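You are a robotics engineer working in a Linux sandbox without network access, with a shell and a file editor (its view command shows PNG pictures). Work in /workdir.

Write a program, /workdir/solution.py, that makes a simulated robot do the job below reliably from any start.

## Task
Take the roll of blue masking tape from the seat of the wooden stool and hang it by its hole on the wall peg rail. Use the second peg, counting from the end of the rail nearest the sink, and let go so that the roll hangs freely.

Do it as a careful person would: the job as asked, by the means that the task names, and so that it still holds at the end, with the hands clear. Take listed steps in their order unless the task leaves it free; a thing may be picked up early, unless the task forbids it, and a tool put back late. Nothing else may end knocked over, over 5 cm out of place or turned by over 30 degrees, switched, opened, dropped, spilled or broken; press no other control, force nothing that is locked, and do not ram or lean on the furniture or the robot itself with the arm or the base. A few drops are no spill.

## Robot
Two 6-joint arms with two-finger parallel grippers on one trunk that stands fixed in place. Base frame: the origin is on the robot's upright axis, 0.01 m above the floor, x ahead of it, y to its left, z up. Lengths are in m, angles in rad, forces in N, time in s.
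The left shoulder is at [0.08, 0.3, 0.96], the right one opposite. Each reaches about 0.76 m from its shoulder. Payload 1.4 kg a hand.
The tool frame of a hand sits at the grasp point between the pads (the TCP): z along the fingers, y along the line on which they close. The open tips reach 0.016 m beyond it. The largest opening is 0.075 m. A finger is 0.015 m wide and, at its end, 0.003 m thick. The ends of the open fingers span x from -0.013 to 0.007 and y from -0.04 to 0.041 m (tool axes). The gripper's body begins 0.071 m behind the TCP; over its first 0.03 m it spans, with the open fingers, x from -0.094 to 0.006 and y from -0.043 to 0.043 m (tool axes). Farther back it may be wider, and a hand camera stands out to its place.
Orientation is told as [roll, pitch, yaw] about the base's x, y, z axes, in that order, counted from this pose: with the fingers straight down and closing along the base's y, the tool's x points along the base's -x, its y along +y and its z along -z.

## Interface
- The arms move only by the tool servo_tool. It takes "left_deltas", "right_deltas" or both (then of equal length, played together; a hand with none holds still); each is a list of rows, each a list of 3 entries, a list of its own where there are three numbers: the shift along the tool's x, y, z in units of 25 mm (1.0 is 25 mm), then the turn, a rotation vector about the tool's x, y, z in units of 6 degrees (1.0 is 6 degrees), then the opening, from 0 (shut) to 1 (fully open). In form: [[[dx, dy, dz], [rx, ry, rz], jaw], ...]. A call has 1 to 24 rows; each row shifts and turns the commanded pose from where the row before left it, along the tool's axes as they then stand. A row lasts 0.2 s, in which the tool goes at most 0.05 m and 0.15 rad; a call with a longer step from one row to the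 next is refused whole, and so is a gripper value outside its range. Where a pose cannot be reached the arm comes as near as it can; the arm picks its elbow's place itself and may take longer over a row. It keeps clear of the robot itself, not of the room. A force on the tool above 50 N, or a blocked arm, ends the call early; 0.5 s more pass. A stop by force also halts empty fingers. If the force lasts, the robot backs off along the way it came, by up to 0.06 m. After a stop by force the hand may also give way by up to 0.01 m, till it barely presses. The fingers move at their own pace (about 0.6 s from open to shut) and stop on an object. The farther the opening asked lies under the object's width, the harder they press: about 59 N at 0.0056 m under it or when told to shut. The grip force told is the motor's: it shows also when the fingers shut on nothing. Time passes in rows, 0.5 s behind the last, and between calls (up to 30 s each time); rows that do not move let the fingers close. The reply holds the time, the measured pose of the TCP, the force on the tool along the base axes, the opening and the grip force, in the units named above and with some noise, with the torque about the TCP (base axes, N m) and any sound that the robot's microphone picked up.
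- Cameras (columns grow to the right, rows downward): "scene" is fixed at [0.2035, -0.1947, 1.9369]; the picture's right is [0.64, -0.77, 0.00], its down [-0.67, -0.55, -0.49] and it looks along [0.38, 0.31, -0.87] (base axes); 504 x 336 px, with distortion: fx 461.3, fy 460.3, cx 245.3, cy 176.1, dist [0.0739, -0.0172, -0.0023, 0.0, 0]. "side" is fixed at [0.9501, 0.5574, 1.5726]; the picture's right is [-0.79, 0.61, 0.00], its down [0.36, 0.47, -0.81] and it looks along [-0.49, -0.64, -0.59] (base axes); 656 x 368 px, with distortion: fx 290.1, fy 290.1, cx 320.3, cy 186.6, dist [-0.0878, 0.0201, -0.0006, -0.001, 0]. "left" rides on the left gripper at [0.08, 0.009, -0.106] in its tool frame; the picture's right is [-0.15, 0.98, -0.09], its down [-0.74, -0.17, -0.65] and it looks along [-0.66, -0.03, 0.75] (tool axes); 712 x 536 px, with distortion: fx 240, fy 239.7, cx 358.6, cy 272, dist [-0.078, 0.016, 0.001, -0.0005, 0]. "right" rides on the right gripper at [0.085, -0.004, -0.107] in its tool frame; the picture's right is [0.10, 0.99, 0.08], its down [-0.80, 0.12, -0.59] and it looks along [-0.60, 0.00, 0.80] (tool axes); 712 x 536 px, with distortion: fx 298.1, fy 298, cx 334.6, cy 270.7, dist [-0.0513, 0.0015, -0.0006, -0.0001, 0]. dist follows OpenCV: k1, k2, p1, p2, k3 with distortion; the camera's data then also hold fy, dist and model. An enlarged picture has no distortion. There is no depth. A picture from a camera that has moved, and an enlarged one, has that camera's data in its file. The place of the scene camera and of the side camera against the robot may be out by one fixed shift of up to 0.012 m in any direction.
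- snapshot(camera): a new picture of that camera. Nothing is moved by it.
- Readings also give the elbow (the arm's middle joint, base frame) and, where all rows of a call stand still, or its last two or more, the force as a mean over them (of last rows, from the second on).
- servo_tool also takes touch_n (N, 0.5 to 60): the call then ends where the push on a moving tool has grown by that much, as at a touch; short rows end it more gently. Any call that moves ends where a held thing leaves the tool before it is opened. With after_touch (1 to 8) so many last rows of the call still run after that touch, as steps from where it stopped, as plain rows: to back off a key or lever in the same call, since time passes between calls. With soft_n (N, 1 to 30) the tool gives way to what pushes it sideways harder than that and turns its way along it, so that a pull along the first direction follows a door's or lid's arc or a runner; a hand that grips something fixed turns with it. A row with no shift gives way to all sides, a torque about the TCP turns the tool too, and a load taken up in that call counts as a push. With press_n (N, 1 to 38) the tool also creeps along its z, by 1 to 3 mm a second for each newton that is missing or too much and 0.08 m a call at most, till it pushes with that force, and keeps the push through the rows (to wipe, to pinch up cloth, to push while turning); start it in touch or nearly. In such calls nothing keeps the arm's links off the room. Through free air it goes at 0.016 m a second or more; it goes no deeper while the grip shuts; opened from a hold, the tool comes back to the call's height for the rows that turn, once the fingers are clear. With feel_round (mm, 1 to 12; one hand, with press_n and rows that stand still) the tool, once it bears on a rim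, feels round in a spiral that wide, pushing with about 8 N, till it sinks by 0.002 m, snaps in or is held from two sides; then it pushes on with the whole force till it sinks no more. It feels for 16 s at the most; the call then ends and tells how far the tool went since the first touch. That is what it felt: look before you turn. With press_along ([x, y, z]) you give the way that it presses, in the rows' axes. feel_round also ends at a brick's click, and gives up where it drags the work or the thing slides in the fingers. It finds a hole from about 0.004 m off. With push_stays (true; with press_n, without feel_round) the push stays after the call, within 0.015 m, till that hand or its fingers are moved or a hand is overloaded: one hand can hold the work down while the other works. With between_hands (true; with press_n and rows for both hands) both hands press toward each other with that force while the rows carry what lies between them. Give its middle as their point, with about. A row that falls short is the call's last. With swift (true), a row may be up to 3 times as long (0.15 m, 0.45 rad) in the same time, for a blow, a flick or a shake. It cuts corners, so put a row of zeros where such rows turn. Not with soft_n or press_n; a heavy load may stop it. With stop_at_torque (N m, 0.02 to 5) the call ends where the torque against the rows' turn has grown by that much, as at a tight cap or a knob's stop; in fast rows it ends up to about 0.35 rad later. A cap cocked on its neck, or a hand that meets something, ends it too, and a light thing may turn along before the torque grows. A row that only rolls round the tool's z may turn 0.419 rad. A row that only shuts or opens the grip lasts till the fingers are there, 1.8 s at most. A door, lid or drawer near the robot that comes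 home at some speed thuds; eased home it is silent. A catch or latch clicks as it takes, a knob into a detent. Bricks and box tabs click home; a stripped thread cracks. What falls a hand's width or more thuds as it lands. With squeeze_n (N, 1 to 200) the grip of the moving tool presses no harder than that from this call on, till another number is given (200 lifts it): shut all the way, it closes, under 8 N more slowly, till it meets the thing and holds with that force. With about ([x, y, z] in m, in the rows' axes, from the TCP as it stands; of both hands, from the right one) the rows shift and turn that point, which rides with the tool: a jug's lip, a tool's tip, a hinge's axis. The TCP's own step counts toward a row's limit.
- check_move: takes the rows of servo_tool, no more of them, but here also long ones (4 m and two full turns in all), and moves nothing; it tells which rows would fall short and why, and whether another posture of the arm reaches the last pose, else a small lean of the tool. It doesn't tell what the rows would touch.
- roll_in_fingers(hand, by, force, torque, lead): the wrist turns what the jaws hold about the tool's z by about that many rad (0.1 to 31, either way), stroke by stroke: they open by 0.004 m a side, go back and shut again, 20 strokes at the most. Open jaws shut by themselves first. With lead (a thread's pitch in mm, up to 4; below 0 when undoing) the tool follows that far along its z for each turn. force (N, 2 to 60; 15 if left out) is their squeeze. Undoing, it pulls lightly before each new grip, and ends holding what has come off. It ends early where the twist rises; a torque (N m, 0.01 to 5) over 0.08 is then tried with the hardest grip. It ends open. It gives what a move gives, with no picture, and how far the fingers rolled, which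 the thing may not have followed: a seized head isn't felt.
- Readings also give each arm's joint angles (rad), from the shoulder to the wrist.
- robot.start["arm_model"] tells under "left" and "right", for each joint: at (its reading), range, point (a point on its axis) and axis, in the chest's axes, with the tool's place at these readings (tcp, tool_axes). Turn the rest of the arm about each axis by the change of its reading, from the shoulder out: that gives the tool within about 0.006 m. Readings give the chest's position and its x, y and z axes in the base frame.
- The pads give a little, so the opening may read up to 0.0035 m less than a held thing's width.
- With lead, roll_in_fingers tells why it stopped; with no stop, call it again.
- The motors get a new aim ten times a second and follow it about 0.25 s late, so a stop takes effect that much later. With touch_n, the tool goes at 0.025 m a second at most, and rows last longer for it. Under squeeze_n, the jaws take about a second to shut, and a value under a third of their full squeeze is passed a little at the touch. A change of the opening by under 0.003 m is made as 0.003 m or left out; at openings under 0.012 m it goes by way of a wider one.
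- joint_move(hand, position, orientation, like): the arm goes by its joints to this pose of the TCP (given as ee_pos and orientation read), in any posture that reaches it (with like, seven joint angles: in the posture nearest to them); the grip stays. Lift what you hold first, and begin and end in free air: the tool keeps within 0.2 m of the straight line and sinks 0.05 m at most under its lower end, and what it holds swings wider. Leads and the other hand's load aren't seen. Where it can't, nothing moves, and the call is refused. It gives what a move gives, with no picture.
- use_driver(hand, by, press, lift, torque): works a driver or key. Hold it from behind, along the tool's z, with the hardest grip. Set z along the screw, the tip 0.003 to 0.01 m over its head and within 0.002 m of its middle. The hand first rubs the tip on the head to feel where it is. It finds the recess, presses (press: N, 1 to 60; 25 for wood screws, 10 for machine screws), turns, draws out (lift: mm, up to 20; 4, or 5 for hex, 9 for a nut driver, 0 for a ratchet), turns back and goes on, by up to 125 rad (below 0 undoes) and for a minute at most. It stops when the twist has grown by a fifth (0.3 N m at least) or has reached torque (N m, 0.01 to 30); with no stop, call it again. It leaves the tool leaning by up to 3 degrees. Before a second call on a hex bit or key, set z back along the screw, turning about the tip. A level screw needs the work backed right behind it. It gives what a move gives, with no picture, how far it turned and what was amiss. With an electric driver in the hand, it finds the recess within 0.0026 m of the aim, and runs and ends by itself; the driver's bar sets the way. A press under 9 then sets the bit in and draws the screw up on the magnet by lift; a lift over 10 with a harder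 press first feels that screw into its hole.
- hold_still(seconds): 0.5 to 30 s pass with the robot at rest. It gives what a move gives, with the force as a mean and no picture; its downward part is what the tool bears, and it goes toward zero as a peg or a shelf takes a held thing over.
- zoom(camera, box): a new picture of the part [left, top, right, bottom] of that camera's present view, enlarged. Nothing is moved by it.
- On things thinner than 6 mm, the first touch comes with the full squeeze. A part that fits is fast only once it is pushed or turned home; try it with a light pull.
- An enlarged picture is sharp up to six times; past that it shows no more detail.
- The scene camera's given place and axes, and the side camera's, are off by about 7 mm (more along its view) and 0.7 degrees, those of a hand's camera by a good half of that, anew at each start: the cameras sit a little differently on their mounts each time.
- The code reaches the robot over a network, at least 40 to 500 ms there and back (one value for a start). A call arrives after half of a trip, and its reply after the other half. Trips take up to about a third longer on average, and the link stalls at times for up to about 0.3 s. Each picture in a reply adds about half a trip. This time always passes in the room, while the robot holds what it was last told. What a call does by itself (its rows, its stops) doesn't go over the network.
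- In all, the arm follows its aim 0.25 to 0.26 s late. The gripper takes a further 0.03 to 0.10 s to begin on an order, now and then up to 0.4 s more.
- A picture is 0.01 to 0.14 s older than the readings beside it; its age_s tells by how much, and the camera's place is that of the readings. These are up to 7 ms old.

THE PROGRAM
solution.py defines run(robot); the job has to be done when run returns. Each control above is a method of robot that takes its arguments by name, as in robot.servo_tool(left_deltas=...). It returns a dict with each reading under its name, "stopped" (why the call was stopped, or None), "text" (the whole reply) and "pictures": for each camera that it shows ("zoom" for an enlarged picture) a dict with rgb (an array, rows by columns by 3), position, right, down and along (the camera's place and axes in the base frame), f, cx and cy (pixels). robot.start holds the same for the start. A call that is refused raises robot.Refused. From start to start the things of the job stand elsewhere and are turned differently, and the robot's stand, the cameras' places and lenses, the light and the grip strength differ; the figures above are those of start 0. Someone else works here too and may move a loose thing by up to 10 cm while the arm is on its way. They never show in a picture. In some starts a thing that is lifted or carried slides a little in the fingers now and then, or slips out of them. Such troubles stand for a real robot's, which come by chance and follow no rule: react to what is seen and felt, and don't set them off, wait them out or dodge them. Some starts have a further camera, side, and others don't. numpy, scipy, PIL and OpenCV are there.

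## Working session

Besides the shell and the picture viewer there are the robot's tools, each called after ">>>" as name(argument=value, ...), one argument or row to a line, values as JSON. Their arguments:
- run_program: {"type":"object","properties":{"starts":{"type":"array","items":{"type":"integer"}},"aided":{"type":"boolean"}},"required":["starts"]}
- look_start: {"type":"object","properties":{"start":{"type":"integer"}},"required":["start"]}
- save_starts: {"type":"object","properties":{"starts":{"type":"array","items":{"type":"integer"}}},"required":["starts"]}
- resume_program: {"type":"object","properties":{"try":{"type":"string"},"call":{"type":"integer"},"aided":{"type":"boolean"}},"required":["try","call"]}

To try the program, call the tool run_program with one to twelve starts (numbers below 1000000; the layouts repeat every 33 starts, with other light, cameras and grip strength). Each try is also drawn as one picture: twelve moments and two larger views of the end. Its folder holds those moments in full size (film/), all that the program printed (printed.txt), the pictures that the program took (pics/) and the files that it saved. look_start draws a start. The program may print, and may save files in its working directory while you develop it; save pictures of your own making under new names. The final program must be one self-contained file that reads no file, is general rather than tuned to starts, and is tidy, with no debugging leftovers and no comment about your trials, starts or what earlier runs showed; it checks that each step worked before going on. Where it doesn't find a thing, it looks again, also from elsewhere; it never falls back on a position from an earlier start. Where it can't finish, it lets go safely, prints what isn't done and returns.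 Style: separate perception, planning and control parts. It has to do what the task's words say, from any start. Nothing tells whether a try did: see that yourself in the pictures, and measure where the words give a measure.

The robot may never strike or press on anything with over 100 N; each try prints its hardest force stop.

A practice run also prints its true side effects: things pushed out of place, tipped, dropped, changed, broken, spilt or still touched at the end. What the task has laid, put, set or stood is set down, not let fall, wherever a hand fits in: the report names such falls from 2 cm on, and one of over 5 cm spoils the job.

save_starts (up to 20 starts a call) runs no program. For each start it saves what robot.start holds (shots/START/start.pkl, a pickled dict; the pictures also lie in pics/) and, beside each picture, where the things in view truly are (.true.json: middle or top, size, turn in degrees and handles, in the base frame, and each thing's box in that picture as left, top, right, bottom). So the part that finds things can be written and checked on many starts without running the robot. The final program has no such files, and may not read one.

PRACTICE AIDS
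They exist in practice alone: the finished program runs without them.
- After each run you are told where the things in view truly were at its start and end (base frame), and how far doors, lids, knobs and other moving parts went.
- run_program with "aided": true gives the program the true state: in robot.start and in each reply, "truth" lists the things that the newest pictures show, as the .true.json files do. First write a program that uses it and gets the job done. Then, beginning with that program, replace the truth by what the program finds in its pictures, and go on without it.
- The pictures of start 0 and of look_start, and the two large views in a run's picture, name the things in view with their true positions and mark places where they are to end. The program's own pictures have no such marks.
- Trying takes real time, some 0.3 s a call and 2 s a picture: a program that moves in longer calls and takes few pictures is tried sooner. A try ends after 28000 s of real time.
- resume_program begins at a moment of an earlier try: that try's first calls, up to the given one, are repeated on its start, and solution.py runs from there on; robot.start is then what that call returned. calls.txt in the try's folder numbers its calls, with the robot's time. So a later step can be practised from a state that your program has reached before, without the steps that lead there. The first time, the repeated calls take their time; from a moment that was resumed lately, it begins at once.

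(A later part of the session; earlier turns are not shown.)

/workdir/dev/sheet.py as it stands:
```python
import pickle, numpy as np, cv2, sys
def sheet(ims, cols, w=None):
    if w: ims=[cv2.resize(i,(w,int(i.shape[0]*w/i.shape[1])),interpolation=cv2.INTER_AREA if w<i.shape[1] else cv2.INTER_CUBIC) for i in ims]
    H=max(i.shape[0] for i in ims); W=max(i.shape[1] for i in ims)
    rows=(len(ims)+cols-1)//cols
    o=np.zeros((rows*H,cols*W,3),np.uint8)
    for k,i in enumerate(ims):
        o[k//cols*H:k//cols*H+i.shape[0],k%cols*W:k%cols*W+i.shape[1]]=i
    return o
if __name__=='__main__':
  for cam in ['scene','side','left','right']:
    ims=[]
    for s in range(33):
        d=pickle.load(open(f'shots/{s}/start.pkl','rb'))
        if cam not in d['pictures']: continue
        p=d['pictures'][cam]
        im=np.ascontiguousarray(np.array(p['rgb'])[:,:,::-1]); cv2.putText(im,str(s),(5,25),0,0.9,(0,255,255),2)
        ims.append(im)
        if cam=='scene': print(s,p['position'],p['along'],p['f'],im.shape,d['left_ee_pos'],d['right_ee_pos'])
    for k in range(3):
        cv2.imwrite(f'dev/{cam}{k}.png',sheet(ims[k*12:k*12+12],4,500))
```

View /workdir/dev/scene0.png

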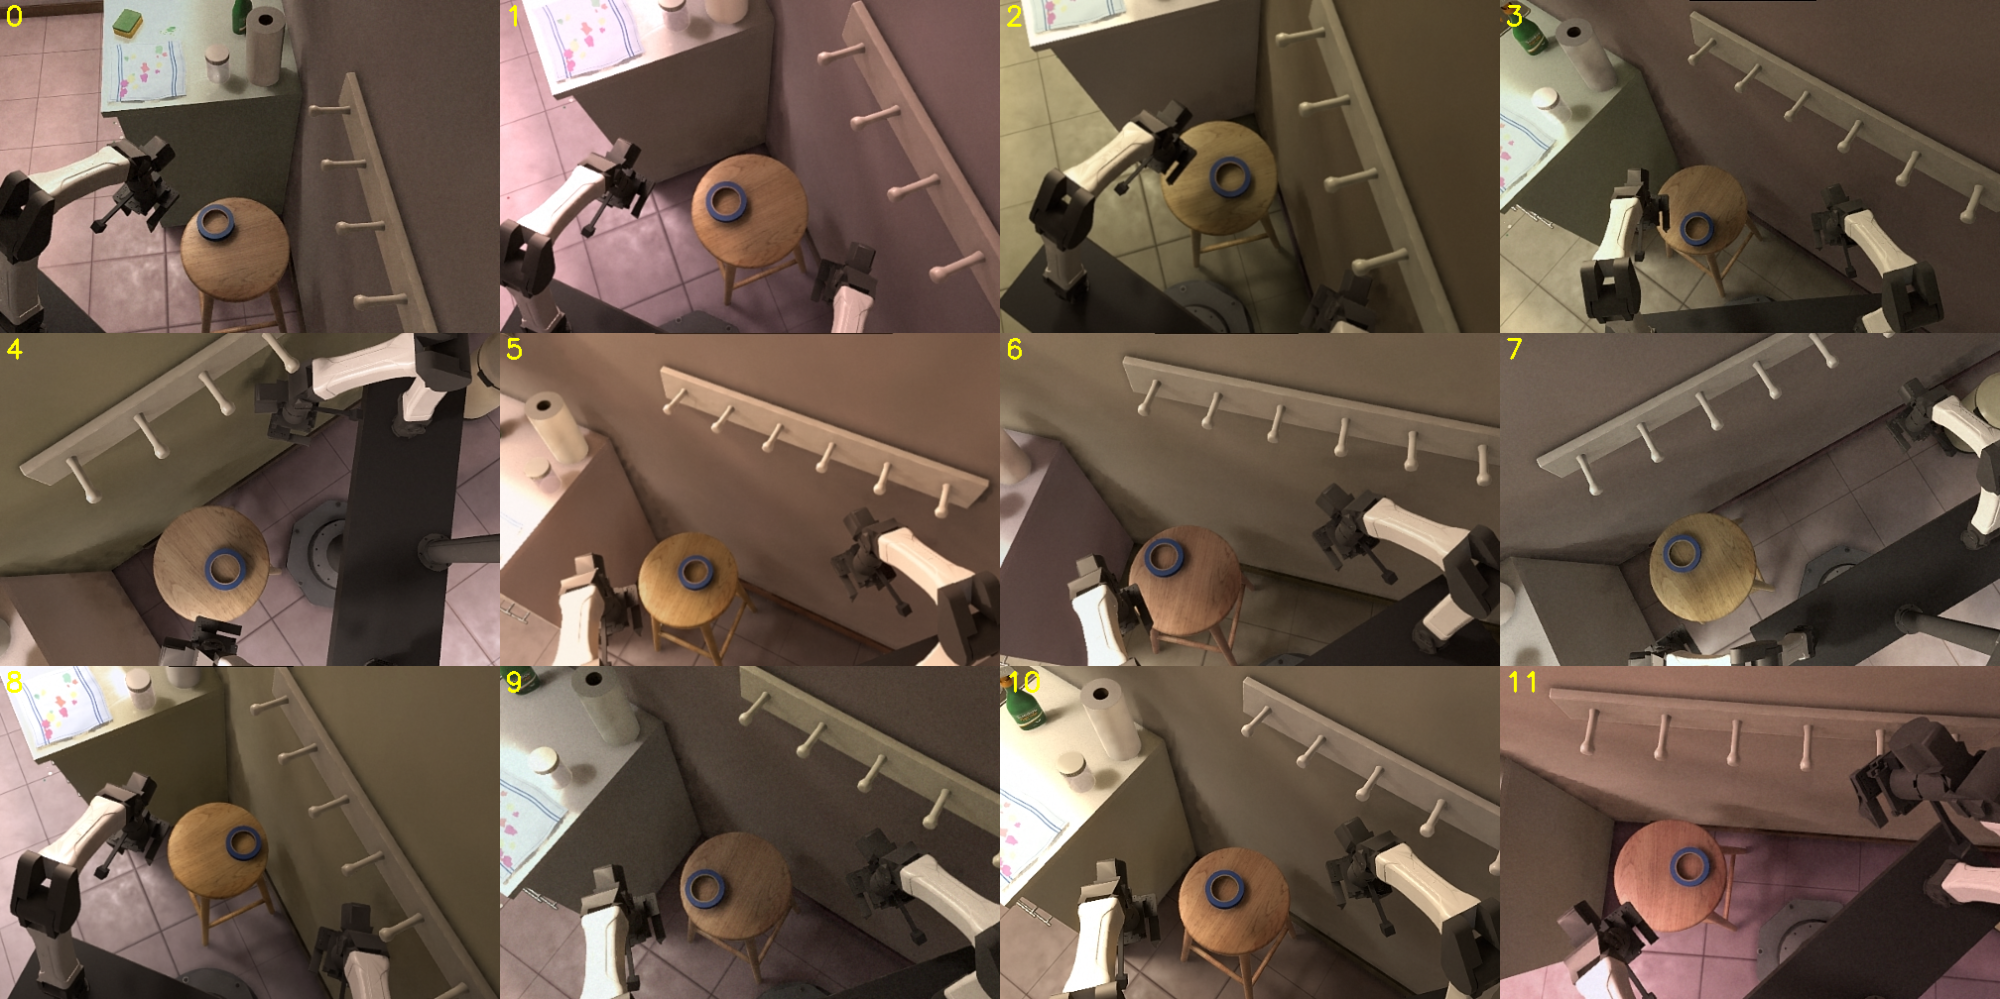

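View /workdir/dev/scene1.png

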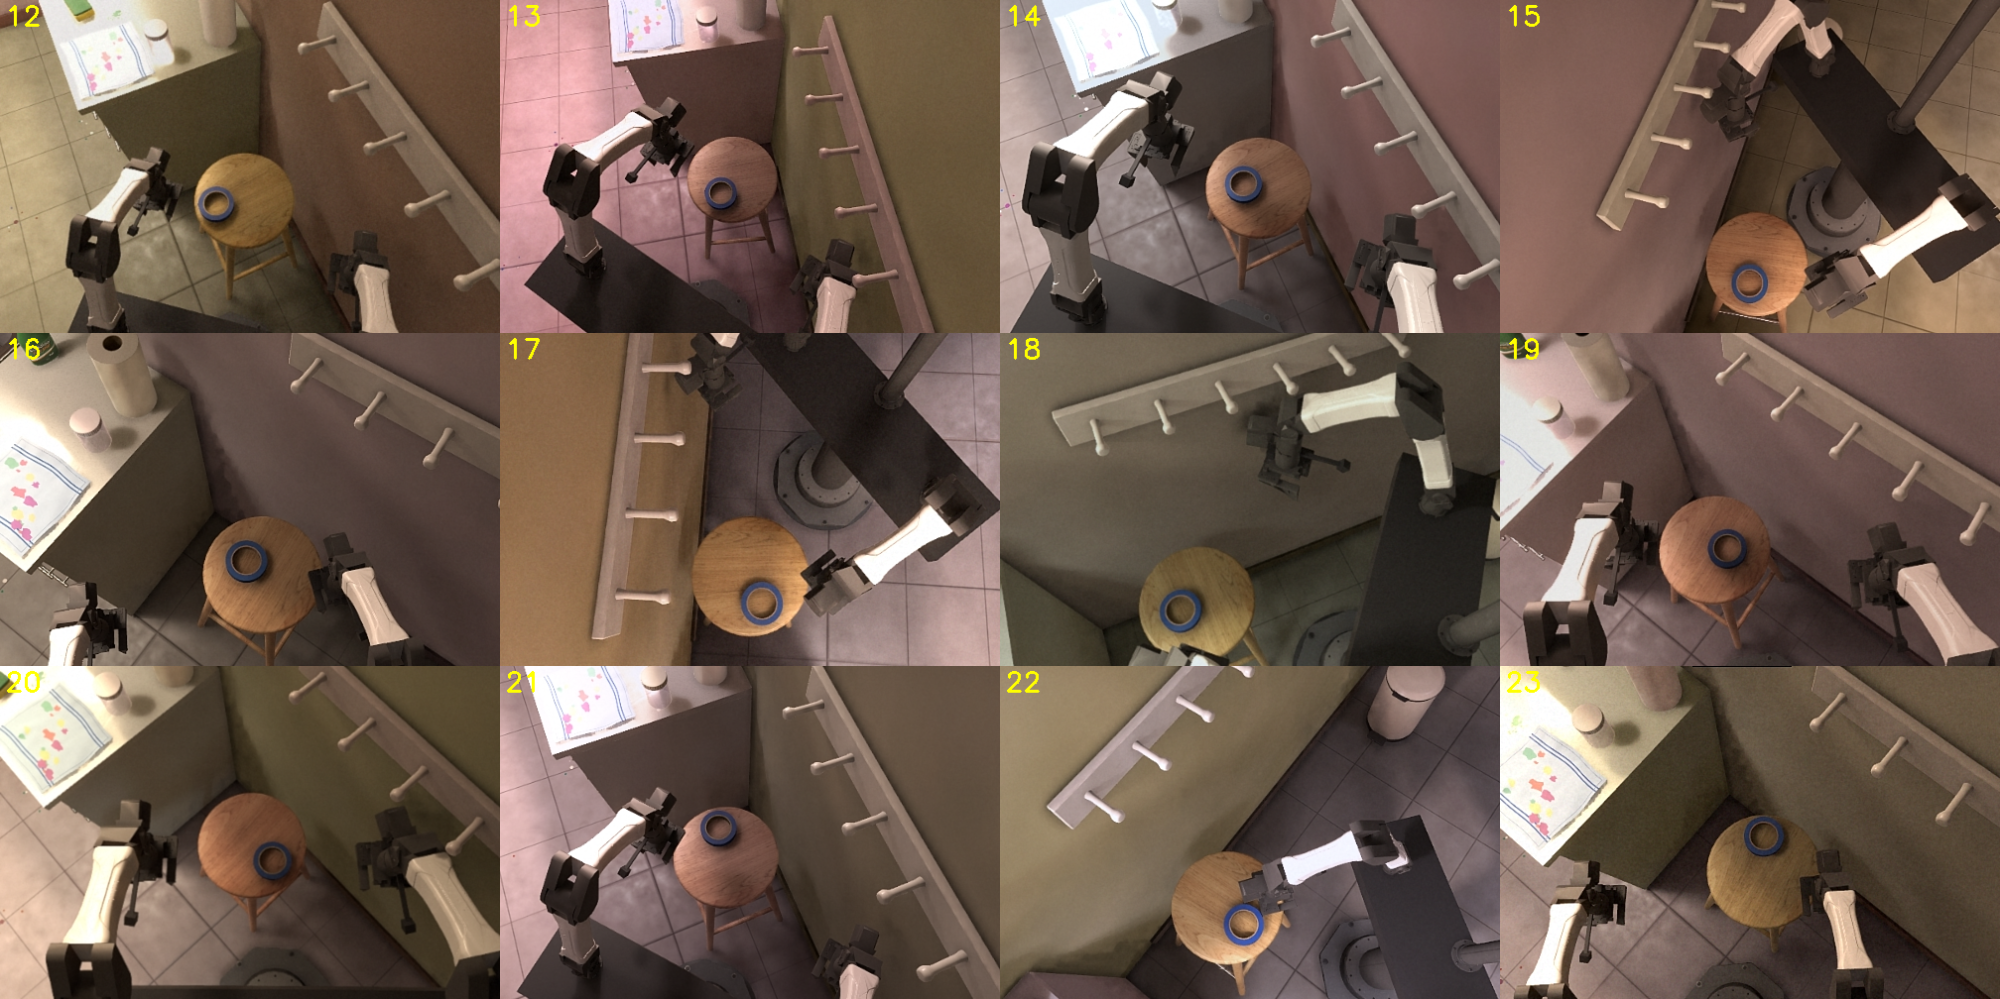

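View /workdir/dev/scene2.png

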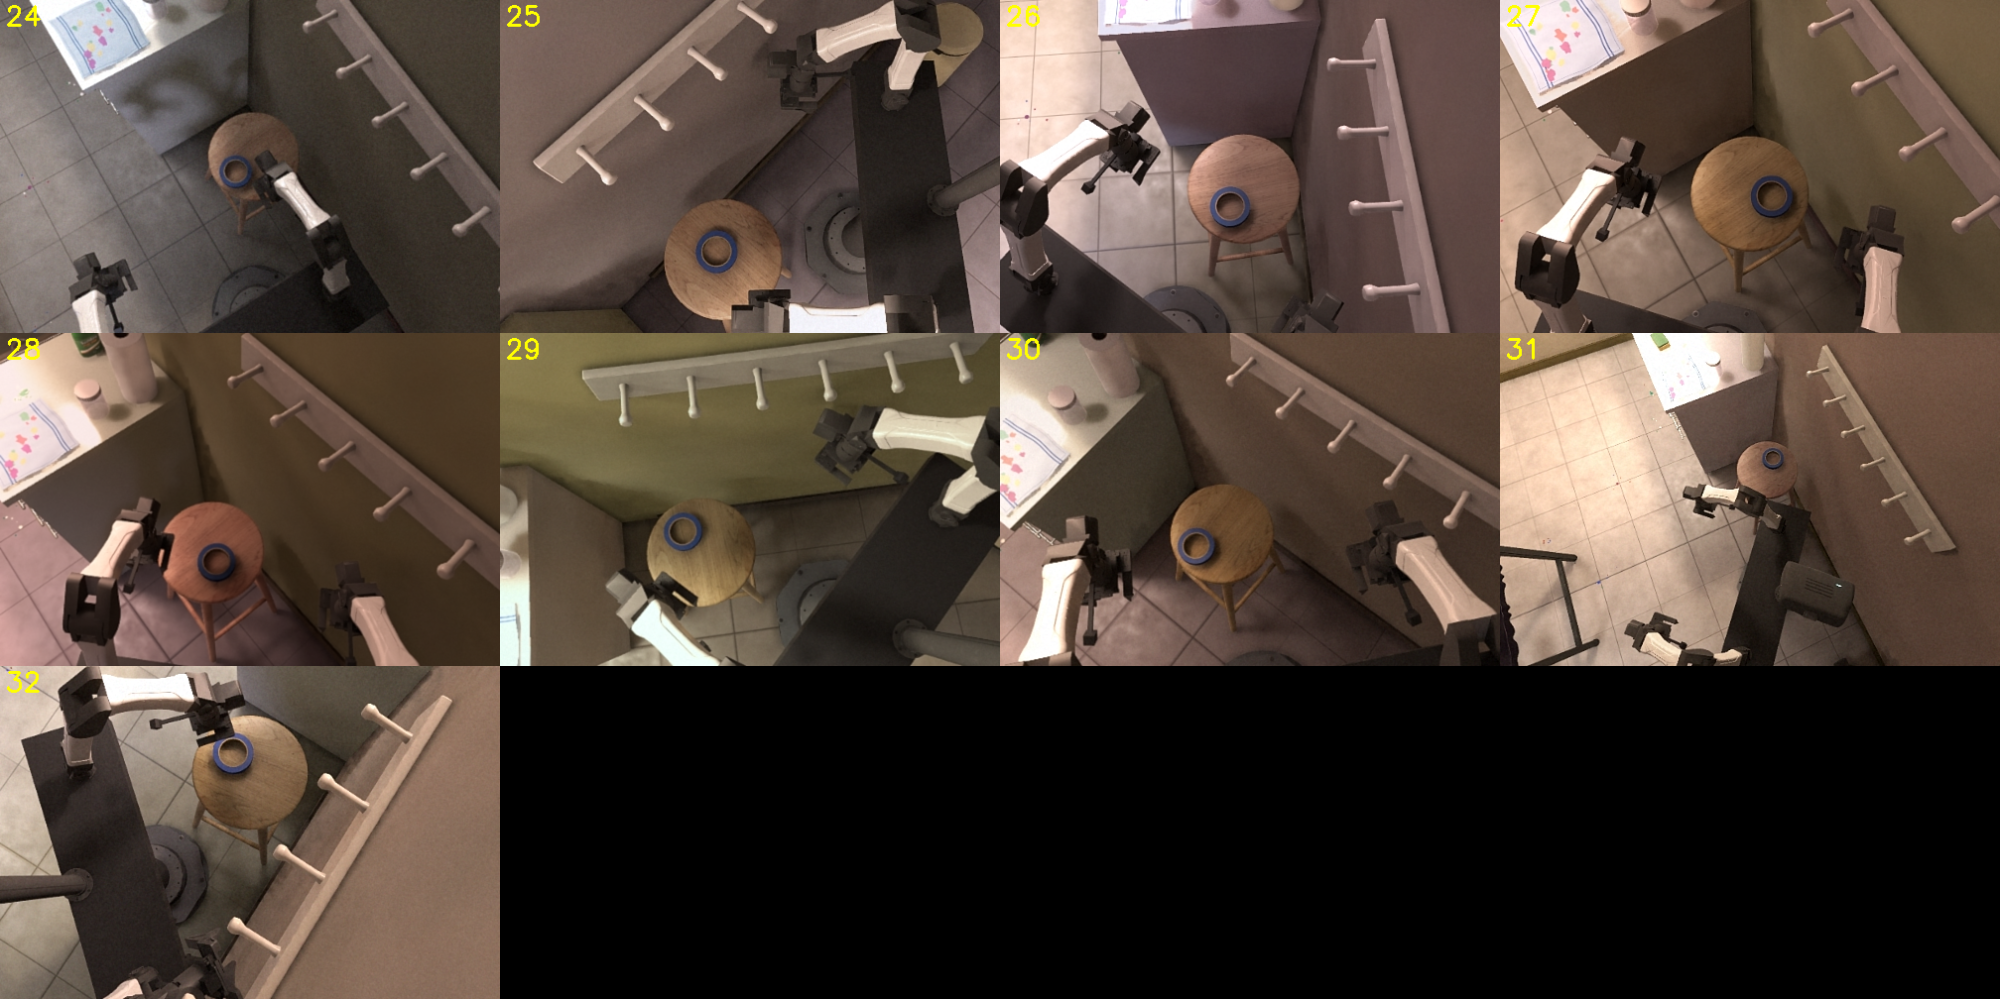

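```bash
cd /workdir; python3 -c "
import json,glob
for s in range(33):
    T={}
    for f in glob.glob(f'shots/{s}/pics/*.true.json'):
        for t in json.load(open(f))['things']: T[t['name']]=t
    a=T.get('masking tape',{}); b=T.get('second peg rail hook',{}); c=T.get('bar stool',{})
    print(s,'tape',a.get('centre'),a.get('size'),a.get('tilt'),'peg',b.get('top'),b.get('size'),b.get('yaw'),'stool',c.get('centre'),c.get('size'),c.get('foot_top_z'), set(T)-{'masking tape','second peg rail hook','bar stool'})
"

```

```text
0 tape [0.564, 0.21, 0.709] [0.107, 0.107, 0.024] 0 peg [0.638, -0.069, 1.246] [0.008, 0.014] -134.0 stool [0.549, 0.125, 0.342] [0.361, 0.361, 0.709] [-0.012, 0.697] set()
1 tape [0.546, 0.068, 0.796] [0.118, 0.118, 0.026] 0 peg [0.661, -0.192, 1.388] [0.008, 0.016] -134.0 stool None None None set()
2 tape [0.515, 0.16, 0.764] [0.115, 0.115, 0.026] 0 peg [0.604, 0.011, 1.341] [0.008, 0.015] -130.0 stool [0.503, 0.19, 0.37] [0.388, 0.388, 0.763] [-0.012, 0.751] set()
3 tape [0.422, 0.176, 0.762] [0.115, 0.115, 0.026] 0 peg [0.616, -0.015, 1.337] [0.008, 0.015] -129.0 stool [0.503, 0.162, 0.37] [0.387, 0.387, 0.759] [-0.01, 0.75] set()
4 tape [0.45, 0.126, 0.736] [0.109, 0.109, 0.024] 0 peg [0.578, -0.069, 1.283] [0.008, 0.015] -136.0 stool [0.49, 0.118, 0.363] [0.368, 0.368, 0.722] [0.001, 0.724] set()
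5 tape [0.57, 0.093, 0.698] [0.105, 0.105, 0.023] 0 peg [0.684, -0.061, 1.224] [0.007, 0.014] -135.0 stool None None None set()
6 tape [0.591, 0.149, 0.727] [0.109, 0.109, 0.024] 0 peg [0.615, -0.062, 1.271] [0.008, 0.015] -134.0 stool [0.515, 0.124, 0.356] [0.366, 0.366, 0.718] [-0.003, 0.715] set()
7 tape [0.471, 0.508, 0.809] [0.12, 0.12, 0.027] 0 peg [0.625, 0.387, 1.41] [0.009, 0.016] -90.0 stool [0.405, 0.471, 0.399] [0.404, 0.404, 0.793] [0.003, 0.796] {'cotton rag', 'storage jar'}
8 tape [0.588, 0.079, 0.704] [0.105, 0.105, 0.024] 0 peg [0.629, -0.007, 1.232] [0.008, 0.014] -133.0 stool [0.549, 0.146, 0.344] [0.355, 0.355, 0.697] [-0.005, 0.692] set()
9 tape [0.527, 0.139, 0.717] [0.108, 0.108, 0.024] 0 peg [0.581, -0.139, 1.257] [0.008, 0.014] -142.0 stool None None None set()
10 tape [0.543, 0.076, 0.715] [0.107, 0.107, 0.024] 0 peg [0.591, -0.123, 1.25] [0.008, 0.014] -137.0 stool None None None set()
11 tape [0.496, 0.109, 0.709] [0.104, 0.104, 0.023] 0 peg [0.608, -0.023, 1.231] [0.007, 0.014] -135.0 stool [0.518, 0.162, 0.352] [0.351, 0.351, 0.69] [0.007, 0.697] set()
12 tape [0.502, 0.147, 0.803] [0.118, 0.118, 0.026] 0 peg [0.624, -0.155, 1.396] [0.008, 0.016] -141.0 stool [0.552, 0.062, 0.398] [0.399, 0.399, 0.783] [0.006, 0.79] set()
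13 tape [0.457, 0.148, 0.728] [0.108, 0.108, 0.024] 0 peg [0.631, -0.042, 1.27] [0.008, 0.014] -138.0 stool [0.529, 0.151, 0.359] [0.364, 0.364, 0.715] [0.001, 0.716] set()
14 tape [0.488, 0.131, 0.697] [0.103, 0.103, 0.023] 0 peg [0.582, -0.079, 1.214] [0.007, 0.014] -134.0 stool None None None {'cotton rag'}
15 tape [0.601, 0.174, 0.719] [0.108, 0.108, 0.024] 0 peg [0.637, -0.074, 1.26] [0.008, 0.014] -136.0 stool [0.547, 0.125, 0.349] [0.364, 0.364, 0.715] [-0.008, 0.707] set()
16 tape [0.586, -0.091, 0.803] [0.12, 0.12, 0.027] 0 peg [0.661, -0.341, 1.403] [0.009, 0.016] -136.0 stool [0.551, -0.133, 0.394] [0.403, 0.403, 0.792] [-0.002, 0.79] set()
17 tape [0.6, 0.242, 0.772] [0.116, 0.116, 0.026] 0 peg [0.668, -0.003, 1.356] [0.008, 0.016] -131.0 stool [0.577, 0.159, 0.374] [0.393, 0.393, 0.771] [-0.012, 0.759] set()
18 tape [0.578, 0.14, 0.708] [0.106, 0.106, 0.024] 0 peg [0.633, -0.077, 1.237] [0.008, 0.014] -137.0 stool None None None set()
19 tape [0.484, 0.095, 0.724] [0.107, 0.107, 0.024] 0 peg [0.602, -0.041, 1.26] [0.008, 0.014] -128.0 stool [0.492, 0.131, 0.359] [0.36, 0.36, 0.707] [0.005, 0.712] {'storage jar', 'storage jar lid'}
20 tape [0.478, 0.025, 0.705] [0.104, 0.104, 0.023] 0 peg [0.606, -0.104, 1.227] [0.007, 0.014] -137.0 stool None None None set()
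21 tape [0.588, 0.194, 0.78] [0.116, 0.116, 0.026] 0 peg [0.633, -0.065, 1.363] [0.008, 0.016] -131.0 stool [0.523, 0.133, 0.383] [0.392, 0.392, 0.769] [-0.002, 0.767] set()
22 tape [0.545, -0.237, 0.815] [0.121, 0.121, 0.027] 0 peg [0.661, -0.528, 1.419] [0.009, 0.016] -141.0 stool [0.579, -0.31, 0.402] [0.406, 0.406, 0.798] [0.003, 0.801] set()
23 tape [0.638, -0.146, 0.811] [0.12, 0.12, 0.027] 0 peg [0.642, -0.359, 1.413] [0.009, 0.016] -132.0 stool [0.538, -0.143, 0.4] [0.405, 0.405, 0.795] [0.002, 0.798] {'cotton rag'}
24 tape [0.582, -0.223, 0.809] [0.121, 0.121, 0.027] 0 peg [0.542, -0.529, 1.415] [0.009, 0.016] -179.0 stool [0.605, -0.318, 0.395] [0.408, 0.408, 0.8] [-0.005, 0.796] set()
25 tape [0.576, 0.126, 0.784] [0.116, 0.116, 0.026] 0 peg [0.651, -0.049, 1.365] [0.008, 0.016] -134.0 stool [0.558, 0.139, 0.388] [0.39, 0.39, 0.766] [0.005, 0.771] set()
26 tape [0.504, 0.038, 0.778] [0.116, 0.116, 0.026] 0 peg [0.654, -0.164, 1.36] [0.008, 0.016] -140.0 stool None None None set()
27 tape [0.553, -0.043, 0.797] [0.119, 0.119, 0.026] 0 peg [0.662, -0.179, 1.391] [0.008, 0.016] -133.0 stool [0.554, 0.022, 0.391] [0.4, 0.4, 0.785] [-0.002, 0.783] set()
28 tape [0.475, 0.12, 0.795] [0.119, 0.119, 0.027] 0 peg [0.617, -0.041, 1.391] [0.008, 0.016] -132.0 stool [0.523, 0.146, 0.388] [0.401, 0.401, 0.787] [-0.006, 0.781] set()
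29 tape [0.57, 0.142, 0.721] [0.106, 0.106, 0.024] 0 peg [0.603, -0.039, 1.253] [0.008, 0.014] -134.0 stool [0.498, 0.15, 0.358] [0.358, 0.358, 0.703] [0.007, 0.709] set()
30 tape [0.538, 0.109, 0.686] [0.104, 0.104, 0.023] 0 peg [0.641, -0.145, 1.205] [0.007, 0.014] -138.0 stool None None None set()
31 tape [0.2, -0.688, 0.81] [0.12, 0.12, 0.027] 0 peg [0.004, -0.708, 1.413] [0.009, 0.016] 131.0 stool None None None set()
32 tape [0.473, 0.231, 0.793] [0.119, 0.119, 0.026] 0 peg [0.584, -0.049, 1.388] [0.008, 0.016] -141.0 stool [0.504, 0.168, 0.387] [0.4, 0.4, 0.786] [-0.006, 0.78] set()
```

View /workdir/dev/side0.png

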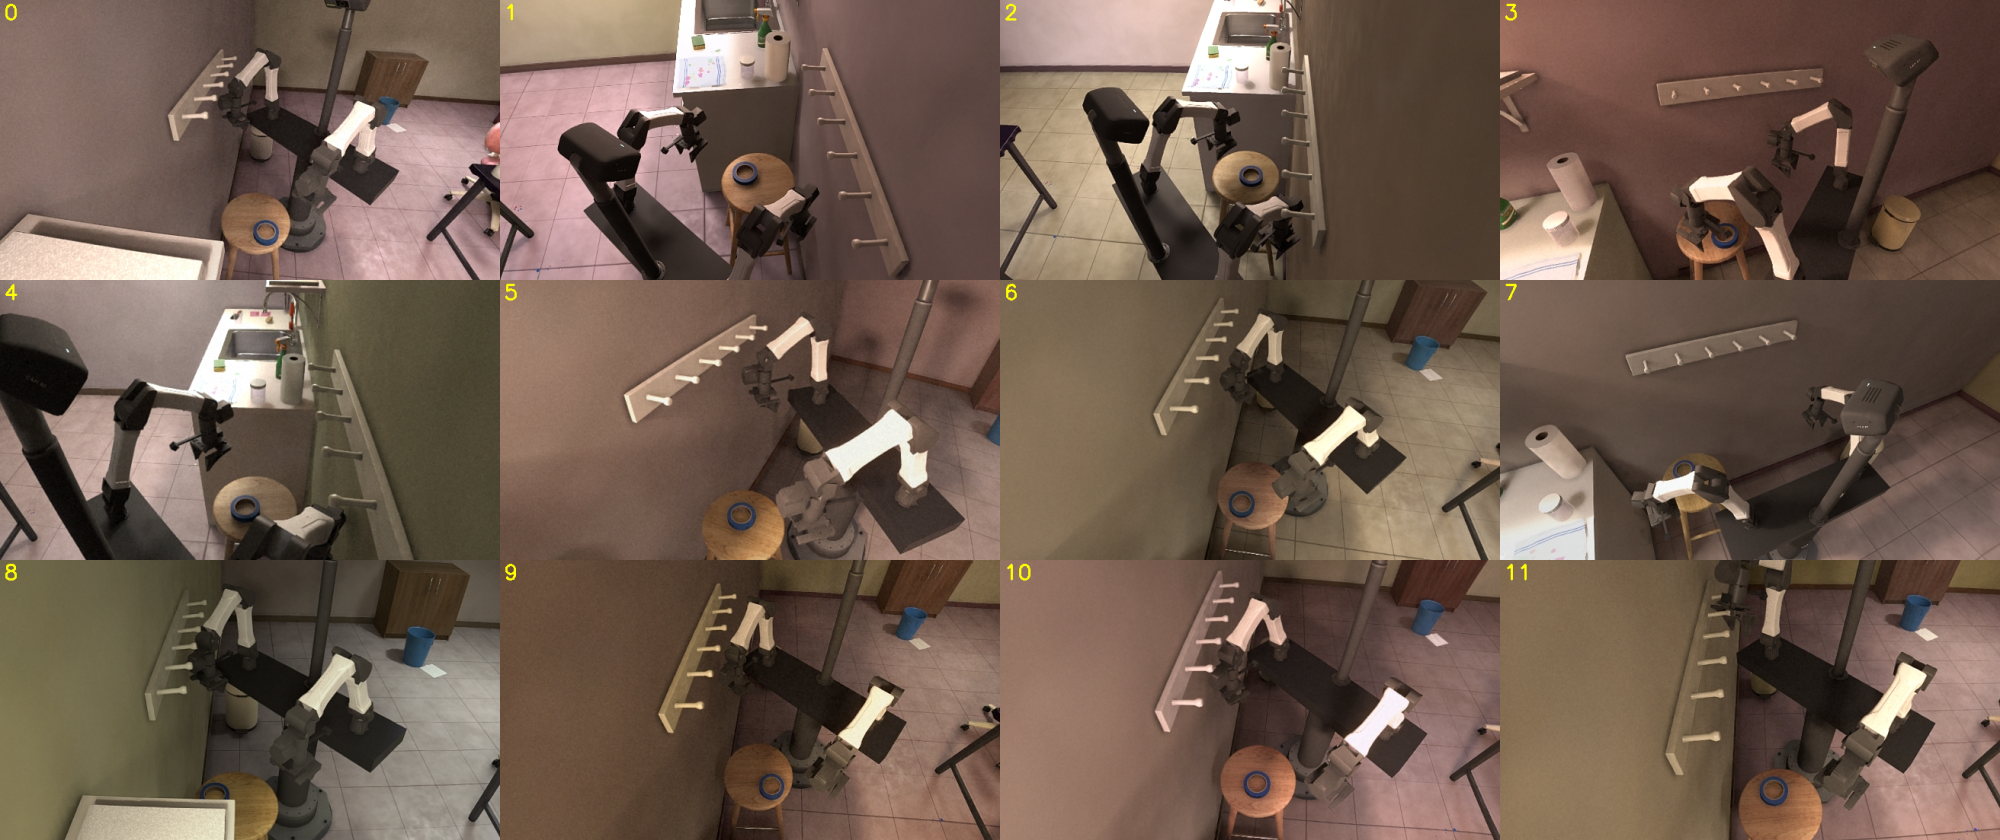

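View /workdir/dev/right2.png

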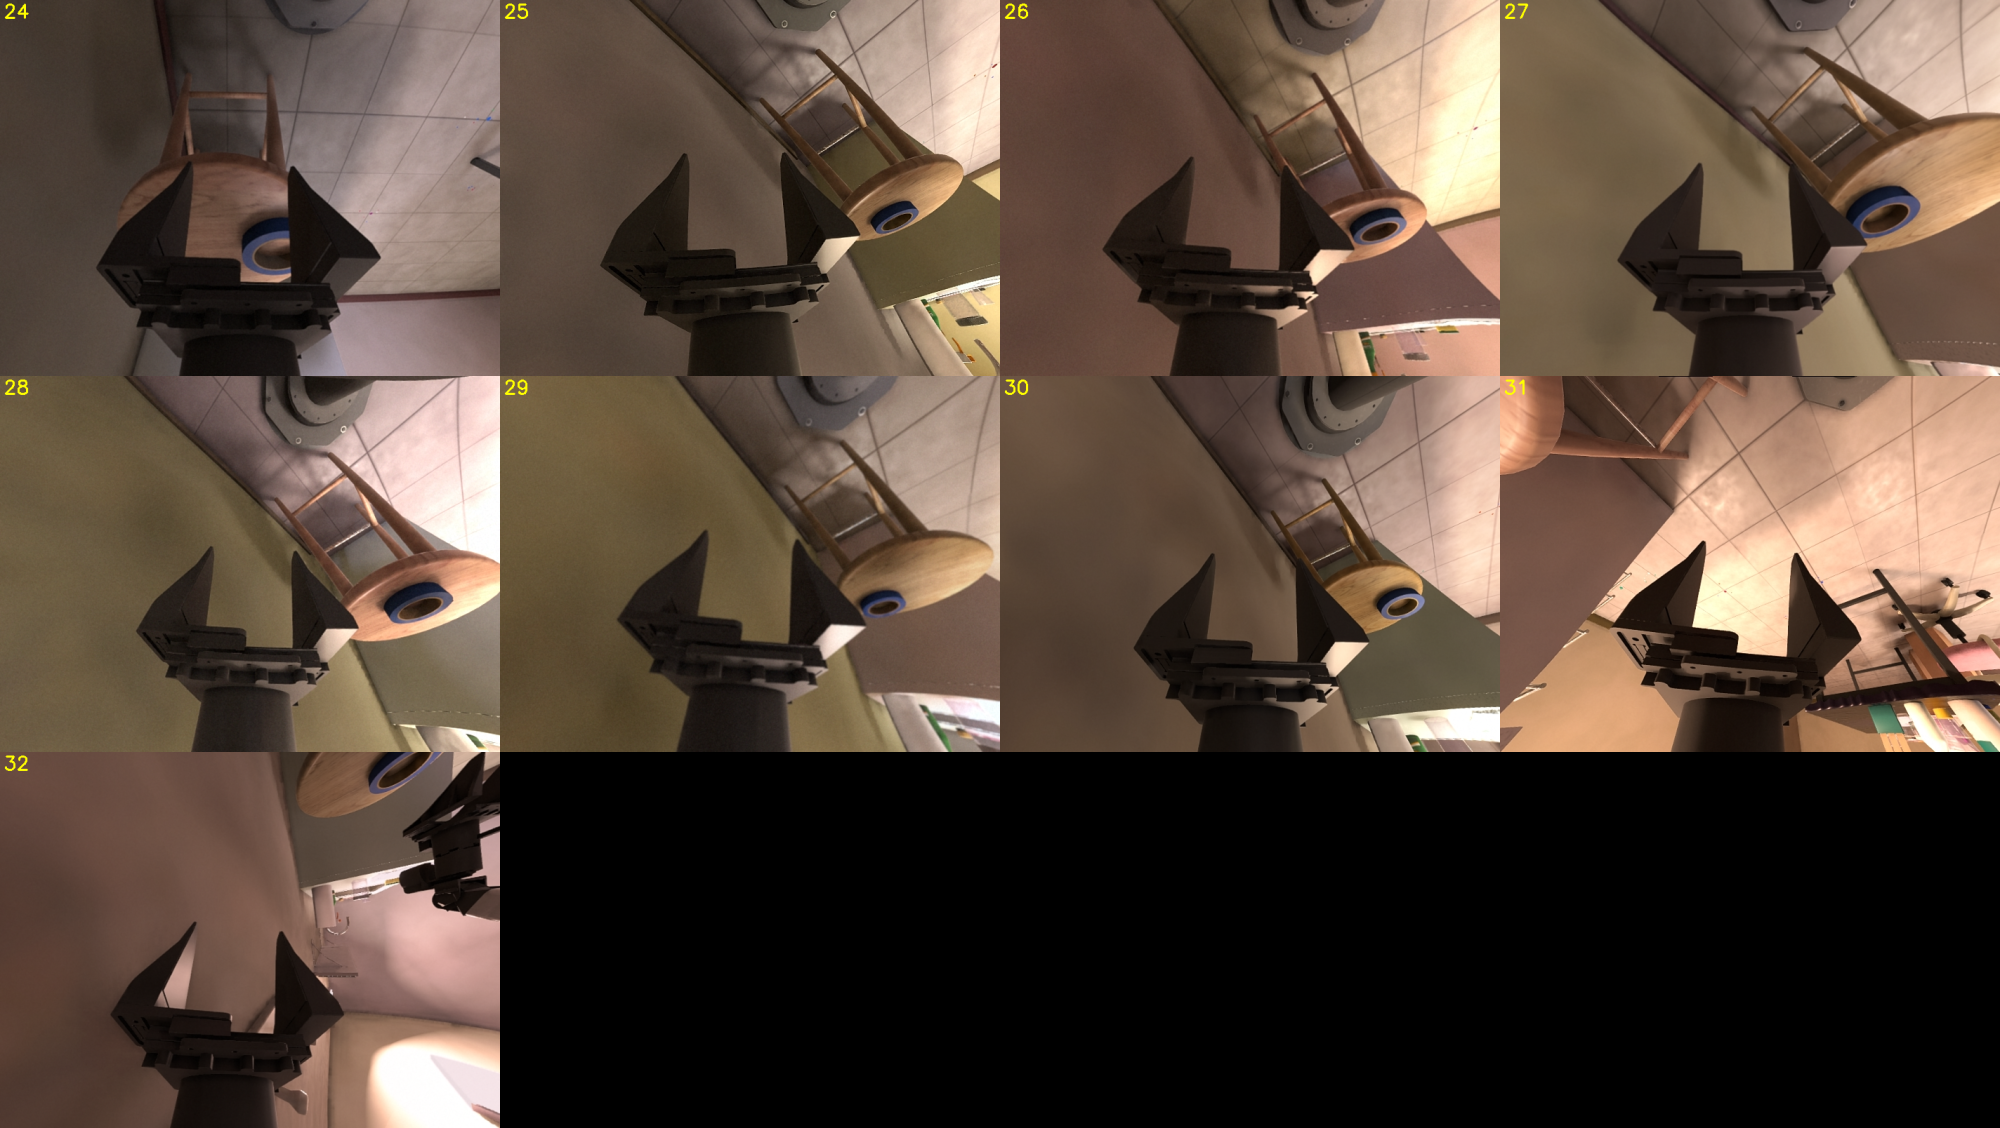

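```bash
cd /workdir; python3 -c "
import pickle, numpy as np
from scipy.spatial.transform import Rotation as R
np.set_printoptions(precision=3,suppress=True,linewidth=200)
for s in range(33):
    d=pickle.load(open(f'shots/{s}/start.pkl','rb'))
    o=[]
    for h in ['left','right']:
        p=d['pictures'][h]
        Rt=R.from_euler('xyz',d[h+'_orientation']).as_matrix()@np.diag([-1,1,-1])
        o+= [Rt.T@(p['position']-d[h+'_ee_pos']), Rt.T@p['along'], p['f']]
    print(s,*o, d['pictures']['side']['position'] if 'side' in d['pictures'] else None)
"

```

```text
0 [ 0.08   0.009 -0.106] [-0.656 -0.032  0.754] 240.0 [ 0.086 -0.004 -0.106] [-0.598 -0.003  0.802] 298.1 [0.95  0.557 1.573]
1 [ 0.082  0.014 -0.109] [-0.639 -0.013  0.769] 278.3 [ 0.079 -0.012 -0.106] [-0.577  0.113  0.809] 242.1 [-0.129 -0.575  2.156]
2 [ 0.081  0.007 -0.105] [-0.558 -0.099  0.824] 224.0 [ 0.079 -0.004 -0.106] [-0.619  0.073  0.782] 225.4 [-0.091 -0.681  2.074]
3 [ 0.079  0.006 -0.106] [-0.616 -0.069  0.785] 289.4 [ 0.086 -0.003 -0.108] [-0.677  0.018  0.735] 320.1 [-0.002  0.648  1.633]
4 [ 0.078  0.005 -0.105] [-0.673 -0.023  0.739] 226.7 [ 0.08  -0.003 -0.105] [-0.618  0.034  0.785] 276.9 [-0.039 -0.464  1.708]
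5 [ 0.083  0.012 -0.105] [-0.598 -0.119  0.792] 292.8 [ 0.085 -0.003 -0.103] [-0.669  0.029  0.743] 266.0 [0.711 0.616 1.603]
6 [ 0.082  0.003 -0.107] [-0.603 -0.033  0.797] 244.3 [ 0.082 -0.007 -0.104] [-0.539  0.027  0.842] 239.0 [0.83  0.508 1.752]
7 [ 0.08   0.008 -0.109] [-0.656 -0.068  0.752] 215.4 [ 0.08  -0.01  -0.106] [-0.612  0.098  0.785] 229.3 [-0.253  0.486  1.96 ]
8 [ 0.079  0.01  -0.106] [-0.648 -0.119  0.752] 252.9 [ 0.085 -0.012 -0.105] [-0.645  0.13   0.753] 251.4 [1.102 0.764 1.78 ]
9 [ 0.084  0.01  -0.105] [-0.664  0.001  0.748] 224.1 [ 0.084 -0.002 -0.103] [-0.673  0.083  0.735] 229.2 [0.839 0.34  1.76 ]
10 [ 0.08   0.013 -0.105] [-0.661 -0.011  0.751] 222.3 [ 0.082 -0.009 -0.109] [-0.651  0.005  0.759] 229.5 [0.821 0.367 1.759]
11 [ 0.08   0.012 -0.105] [-0.678 -0.017  0.735] 215.3 [ 0.078 -0.009 -0.105] [-0.678  0.026  0.734] 259.2 [0.829 0.362 1.698]
12 [ 0.087  0.011 -0.108] [-0.619 -0.033  0.785] 280.3 [ 0.084 -0.011 -0.103] [-0.545  0.013  0.838] 234.6 [-0.281 -0.661  2.018]
13 [ 0.084  0.013 -0.109] [-0.56  -0.069  0.826] 312.1 [ 0.087 -0.011 -0.108] [-0.588  0.062  0.807] 274.7 [1.027 0.446 2.02 ]
14 [ 0.087  0.008 -0.109] [-0.643 -0.085  0.762] 237.9 [ 0.08  -0.003 -0.106] [-0.646  0.053  0.762] 286.4 [0.977 0.756 1.79 ]
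15 [ 0.077  0.003 -0.103] [-0.591  0.01   0.807] 287.7 [ 0.078 -0.01  -0.105] [-0.545  0.051  0.837] 243.0 [1.319 0.856 2.22 ]
16 [ 0.087  0.005 -0.106] [-0.648 -0.114  0.753] 244.0 [ 0.088 -0.002 -0.108] [-0.558  0.06   0.827] 236.6 [0.954 0.25  1.936]
17 [ 0.08   0.008 -0.106] [-0.64   0.004  0.768] 232.0 [ 0.079 -0.01  -0.103] [-0.641  0.094  0.762] 214.6 [ 0.086 -0.481  1.881]
18 [ 0.083  0.002 -0.109] [-0.584 -0.081  0.807] 298.8 [ 0.084 -0.01  -0.106] [-0.54   0.093  0.837] 222.4 [1.006 0.551 2.021]
19 [ 0.082  0.013 -0.107] [-0.632 -0.127  0.765] 220.5 [ 0.087 -0.009 -0.107] [-0.58   0.075  0.811] 208.2 [-0.05   0.586  1.498]
20 [ 0.083  0.009 -0.109] [-0.61  -0.065  0.79 ] 227.0 [ 0.082 -0.004 -0.106] [-0.644  0.013  0.765] 207.7 [1.089 0.605 1.826]
21 [ 0.08   0.012 -0.104] [-0.615 -0.061  0.786] 235.9 [ 0.083 -0.004 -0.104] [-0.616  0.034  0.787] 239.1 [-0.22  -0.835  1.886]
22 [ 0.085  0.01  -0.108] [-0.657 -0.129  0.742] 221.3 [ 0.085 -0.01  -0.107] [-0.589  0.096  0.802] 377.4 [1.043 0.832 1.971]
23 [ 0.083  0.008 -0.107] [-0.556 -0.064  0.829] 252.2 [ 0.085 -0.006 -0.103] [-0.585  0.117  0.802] 297.7 [0.221 0.705 1.66 ]
24 [ 0.084  0.004 -0.107] [-0.565 -0.035  0.825] 233.3 [ 0.083 -0.014 -0.108] [-0.635  0.032  0.772] 265.2 [ 1.077 -0.023  1.985]
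25 [ 0.08   0.014 -0.108] [-0.625 -0.037  0.78 ] 250.4 [ 0.081 -0.002 -0.105] [-0.67   0.108  0.734] 251.9 [ 0.149 -0.463  1.931]
26 [ 0.083  0.013 -0.104] [-0.563 -0.049  0.825] 278.9 [ 0.08  -0.004 -0.107] [-0.66   0.059  0.749] 237.7 [1.025 0.403 1.594]
27 [ 0.083  0.011 -0.104] [-0.558 -0.043  0.829] 218.9 [ 0.083 -0.004 -0.104] [-0.645  0.015  0.764] 238.7 [0.476 0.571 1.849]
28 [ 0.08   0.009 -0.105] [-0.655 -0.011  0.755] 227.1 [ 0.088 -0.003 -0.106] [-0.621  0.011  0.783] 225.7 [0.875 0.898 1.877]
29 [ 0.086  0.012 -0.107] [-0.567 -0.092  0.818] 246.2 [ 0.086 -0.005 -0.107] [-0.666  0.025  0.746] 229.7 [ 0.069 -0.368  1.819]
30 [ 0.084  0.007 -0.107] [-0.566 -0.008  0.825] 230.6 [ 0.088 -0.01  -0.108] [-0.621  0.03   0.784] 238.1 [-0.036 -0.605  2.029]
31 [ 0.082  0.008 -0.109] [-0.633 -0.123  0.765] 215.4 [ 0.081 -0.003 -0.104] [-0.623  0.062  0.78 ] 249.5 [ 1.091 -0.697  2.333]
32 [ 0.087  0.006 -0.107] [-0.549 -0.023  0.835] 243.4 [ 0.086 -0.012 -0.105] [-0.593  0.085  0.8  ] 232.1 [0.925 0.622 2.16 ]
```

>>> save_starts(
  starts=[33,66,99,40,73,64,97,57,90,55,88,44,65,34,35,36,37,38,39,41],
)

```text
shots/33: start.pkl, pics/000_scene.true.json, pics/000_right.true.json, pics/000_left.true.json, pics/000_side.true.json
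shots/66: start.pkl, pics/000_scene.true.json, pics/000_right.true.json, pics/000_left.true.json, pics/000_side.true.json
shots/99: start.pkl, pics/000_scene.true.json, pics/000_right.true.json, pics/000_left.true.json, pics/000_side.true.json
shots/40: start.pkl, pics/000_scene.true.json, pics/000_right.true.json, pics/000_left.true.json, pics/000_side.true.json
shots/73: start.pkl, pics/000_scene.true.json, pics/000_right.true.json, pics/000_left.true.json, pics/000_side.true.json
shots/64: start.pkl, pics/000_scene.true.json, pics/000_right.true.json, pics/000_left.true.json, pics/000_side.true.json
shots/97: start.pkl, pics/000_scene.true.json, pics/000_right.true.json, pics/000_left.true.json, pics/000_side.true.json
shots/57: start.pkl, pics/000_scene.true.json, pics/000_right.true.json, pics/000_left.true.json, pics/000_side.true.json
shots/90: start.pkl, pics/000_scene.true.json, pics/000_right.true.json, pics/000_left.true.json, pics/000_side.true.json
shots/55: start.pkl, pics/000_scene.true.json, pics/000_right.true.json, pics/000_left.true.json, pics/000_side.true.json
shots/88: start.pkl, pics/000_scene.true.json, pics/000_right.true.json, pics/000_left.true.json, pics/000_side.true.json
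shots/44: start.pkl, pics/000_scene.true.json, pics/000_right.true.json, pics/000_left.true.json, pics/000_side.true.json
shots/65: start.pkl, pics/000_scene.true.json, pics/000_right.true.json, pics/000_left.true.json, pics/000_side.true.json
shots/34: start.pkl, pics/000_scene.true.json, pics/000_right.true.json, pics/000_left.true.json, pics/000_side.true.json
shots/35: start.pkl, pics/000_scene.true.json, pics/000_right.true.json, pics/000_left.true.json, pics/000_side.true.json
shots/36: start.pkl, pics/000_scene.true.json, pics/000_right.true.json, pics/000_left.true.json, pics/000_side.true.json
shots/37: start.pkl, pics/000_scene.true.json, pics/000_right.true.json, pics/000_left.true.json, pics/000_side.true.json
shots/38: start.pkl, pics/000_scene.true.json, pics/000_right.true.json, pics/000_left.true.json, pics/000_side.true.json
shots/39: start.pkl, pics/000_scene.true.json, pics/000_right.true.json, pics/000_left.true.json, pics/000_side.true.json
shots/41: start.pkl, pics/000_scene.true.json, pics/000_right.true.json, pics/000_left.true.json, pics/000_side.true.json
```

```bash
cd /workdir; cat > dev/common.py <<'E'
import json,glob,pickle,numpy as np,cv2
from sheet import sheet
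np.set_printoptions(precision=4,suppress=True,linewidth=200)
def load(s): return pickle.load(open(f'/workdir/shots/{s}/start.pkl','rb'))
def truth(s):
    T={}
    for f in glob.glob(f'/workdir/shots/{s}/pics/*.true.json'):
        for t in json.load(open(f))['things']: T[t['name']]=t
    return T
def starts(): return sorted(int(p.split('/')[-1]) for p in glob.glob('/workdir/shots/*'))
def bgr(p): return np.ascontiguousarray(np.array(p['rgb'])[:,:,::-1])
E
cd dev; python3 -c "
from common import *
for s in [0,33,66,99,7,40,73,31,64,97,24,57,90,22,55,88,11,44,32,65]:
    T=truth(s); d=load(s)
    a=T.get('masking tape',{}); b=T.get('second peg rail hook',{})
    print(s,a.get('centre'),a.get('size'),'peg',b.get('top'),b.get('yaw'),d['scene']['position'],d['scene']['f'],'side' in d['pictures'],d['right_joint angles'],d['right_orientation'])
"

```

```text
Traceback (most recent call last):
  File "<string>", line 6, in <module>
    print(s,a.get('centre'),a.get('size'),'peg',b.get('top'),b.get('yaw'),d['scene']['position'],d['scene']['f'],'side' in d['pictures'],d['right_joint angles'],d['right_orientation'])
                                                                          ~^^^^^^^^^
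KeyError: 'scene'
```

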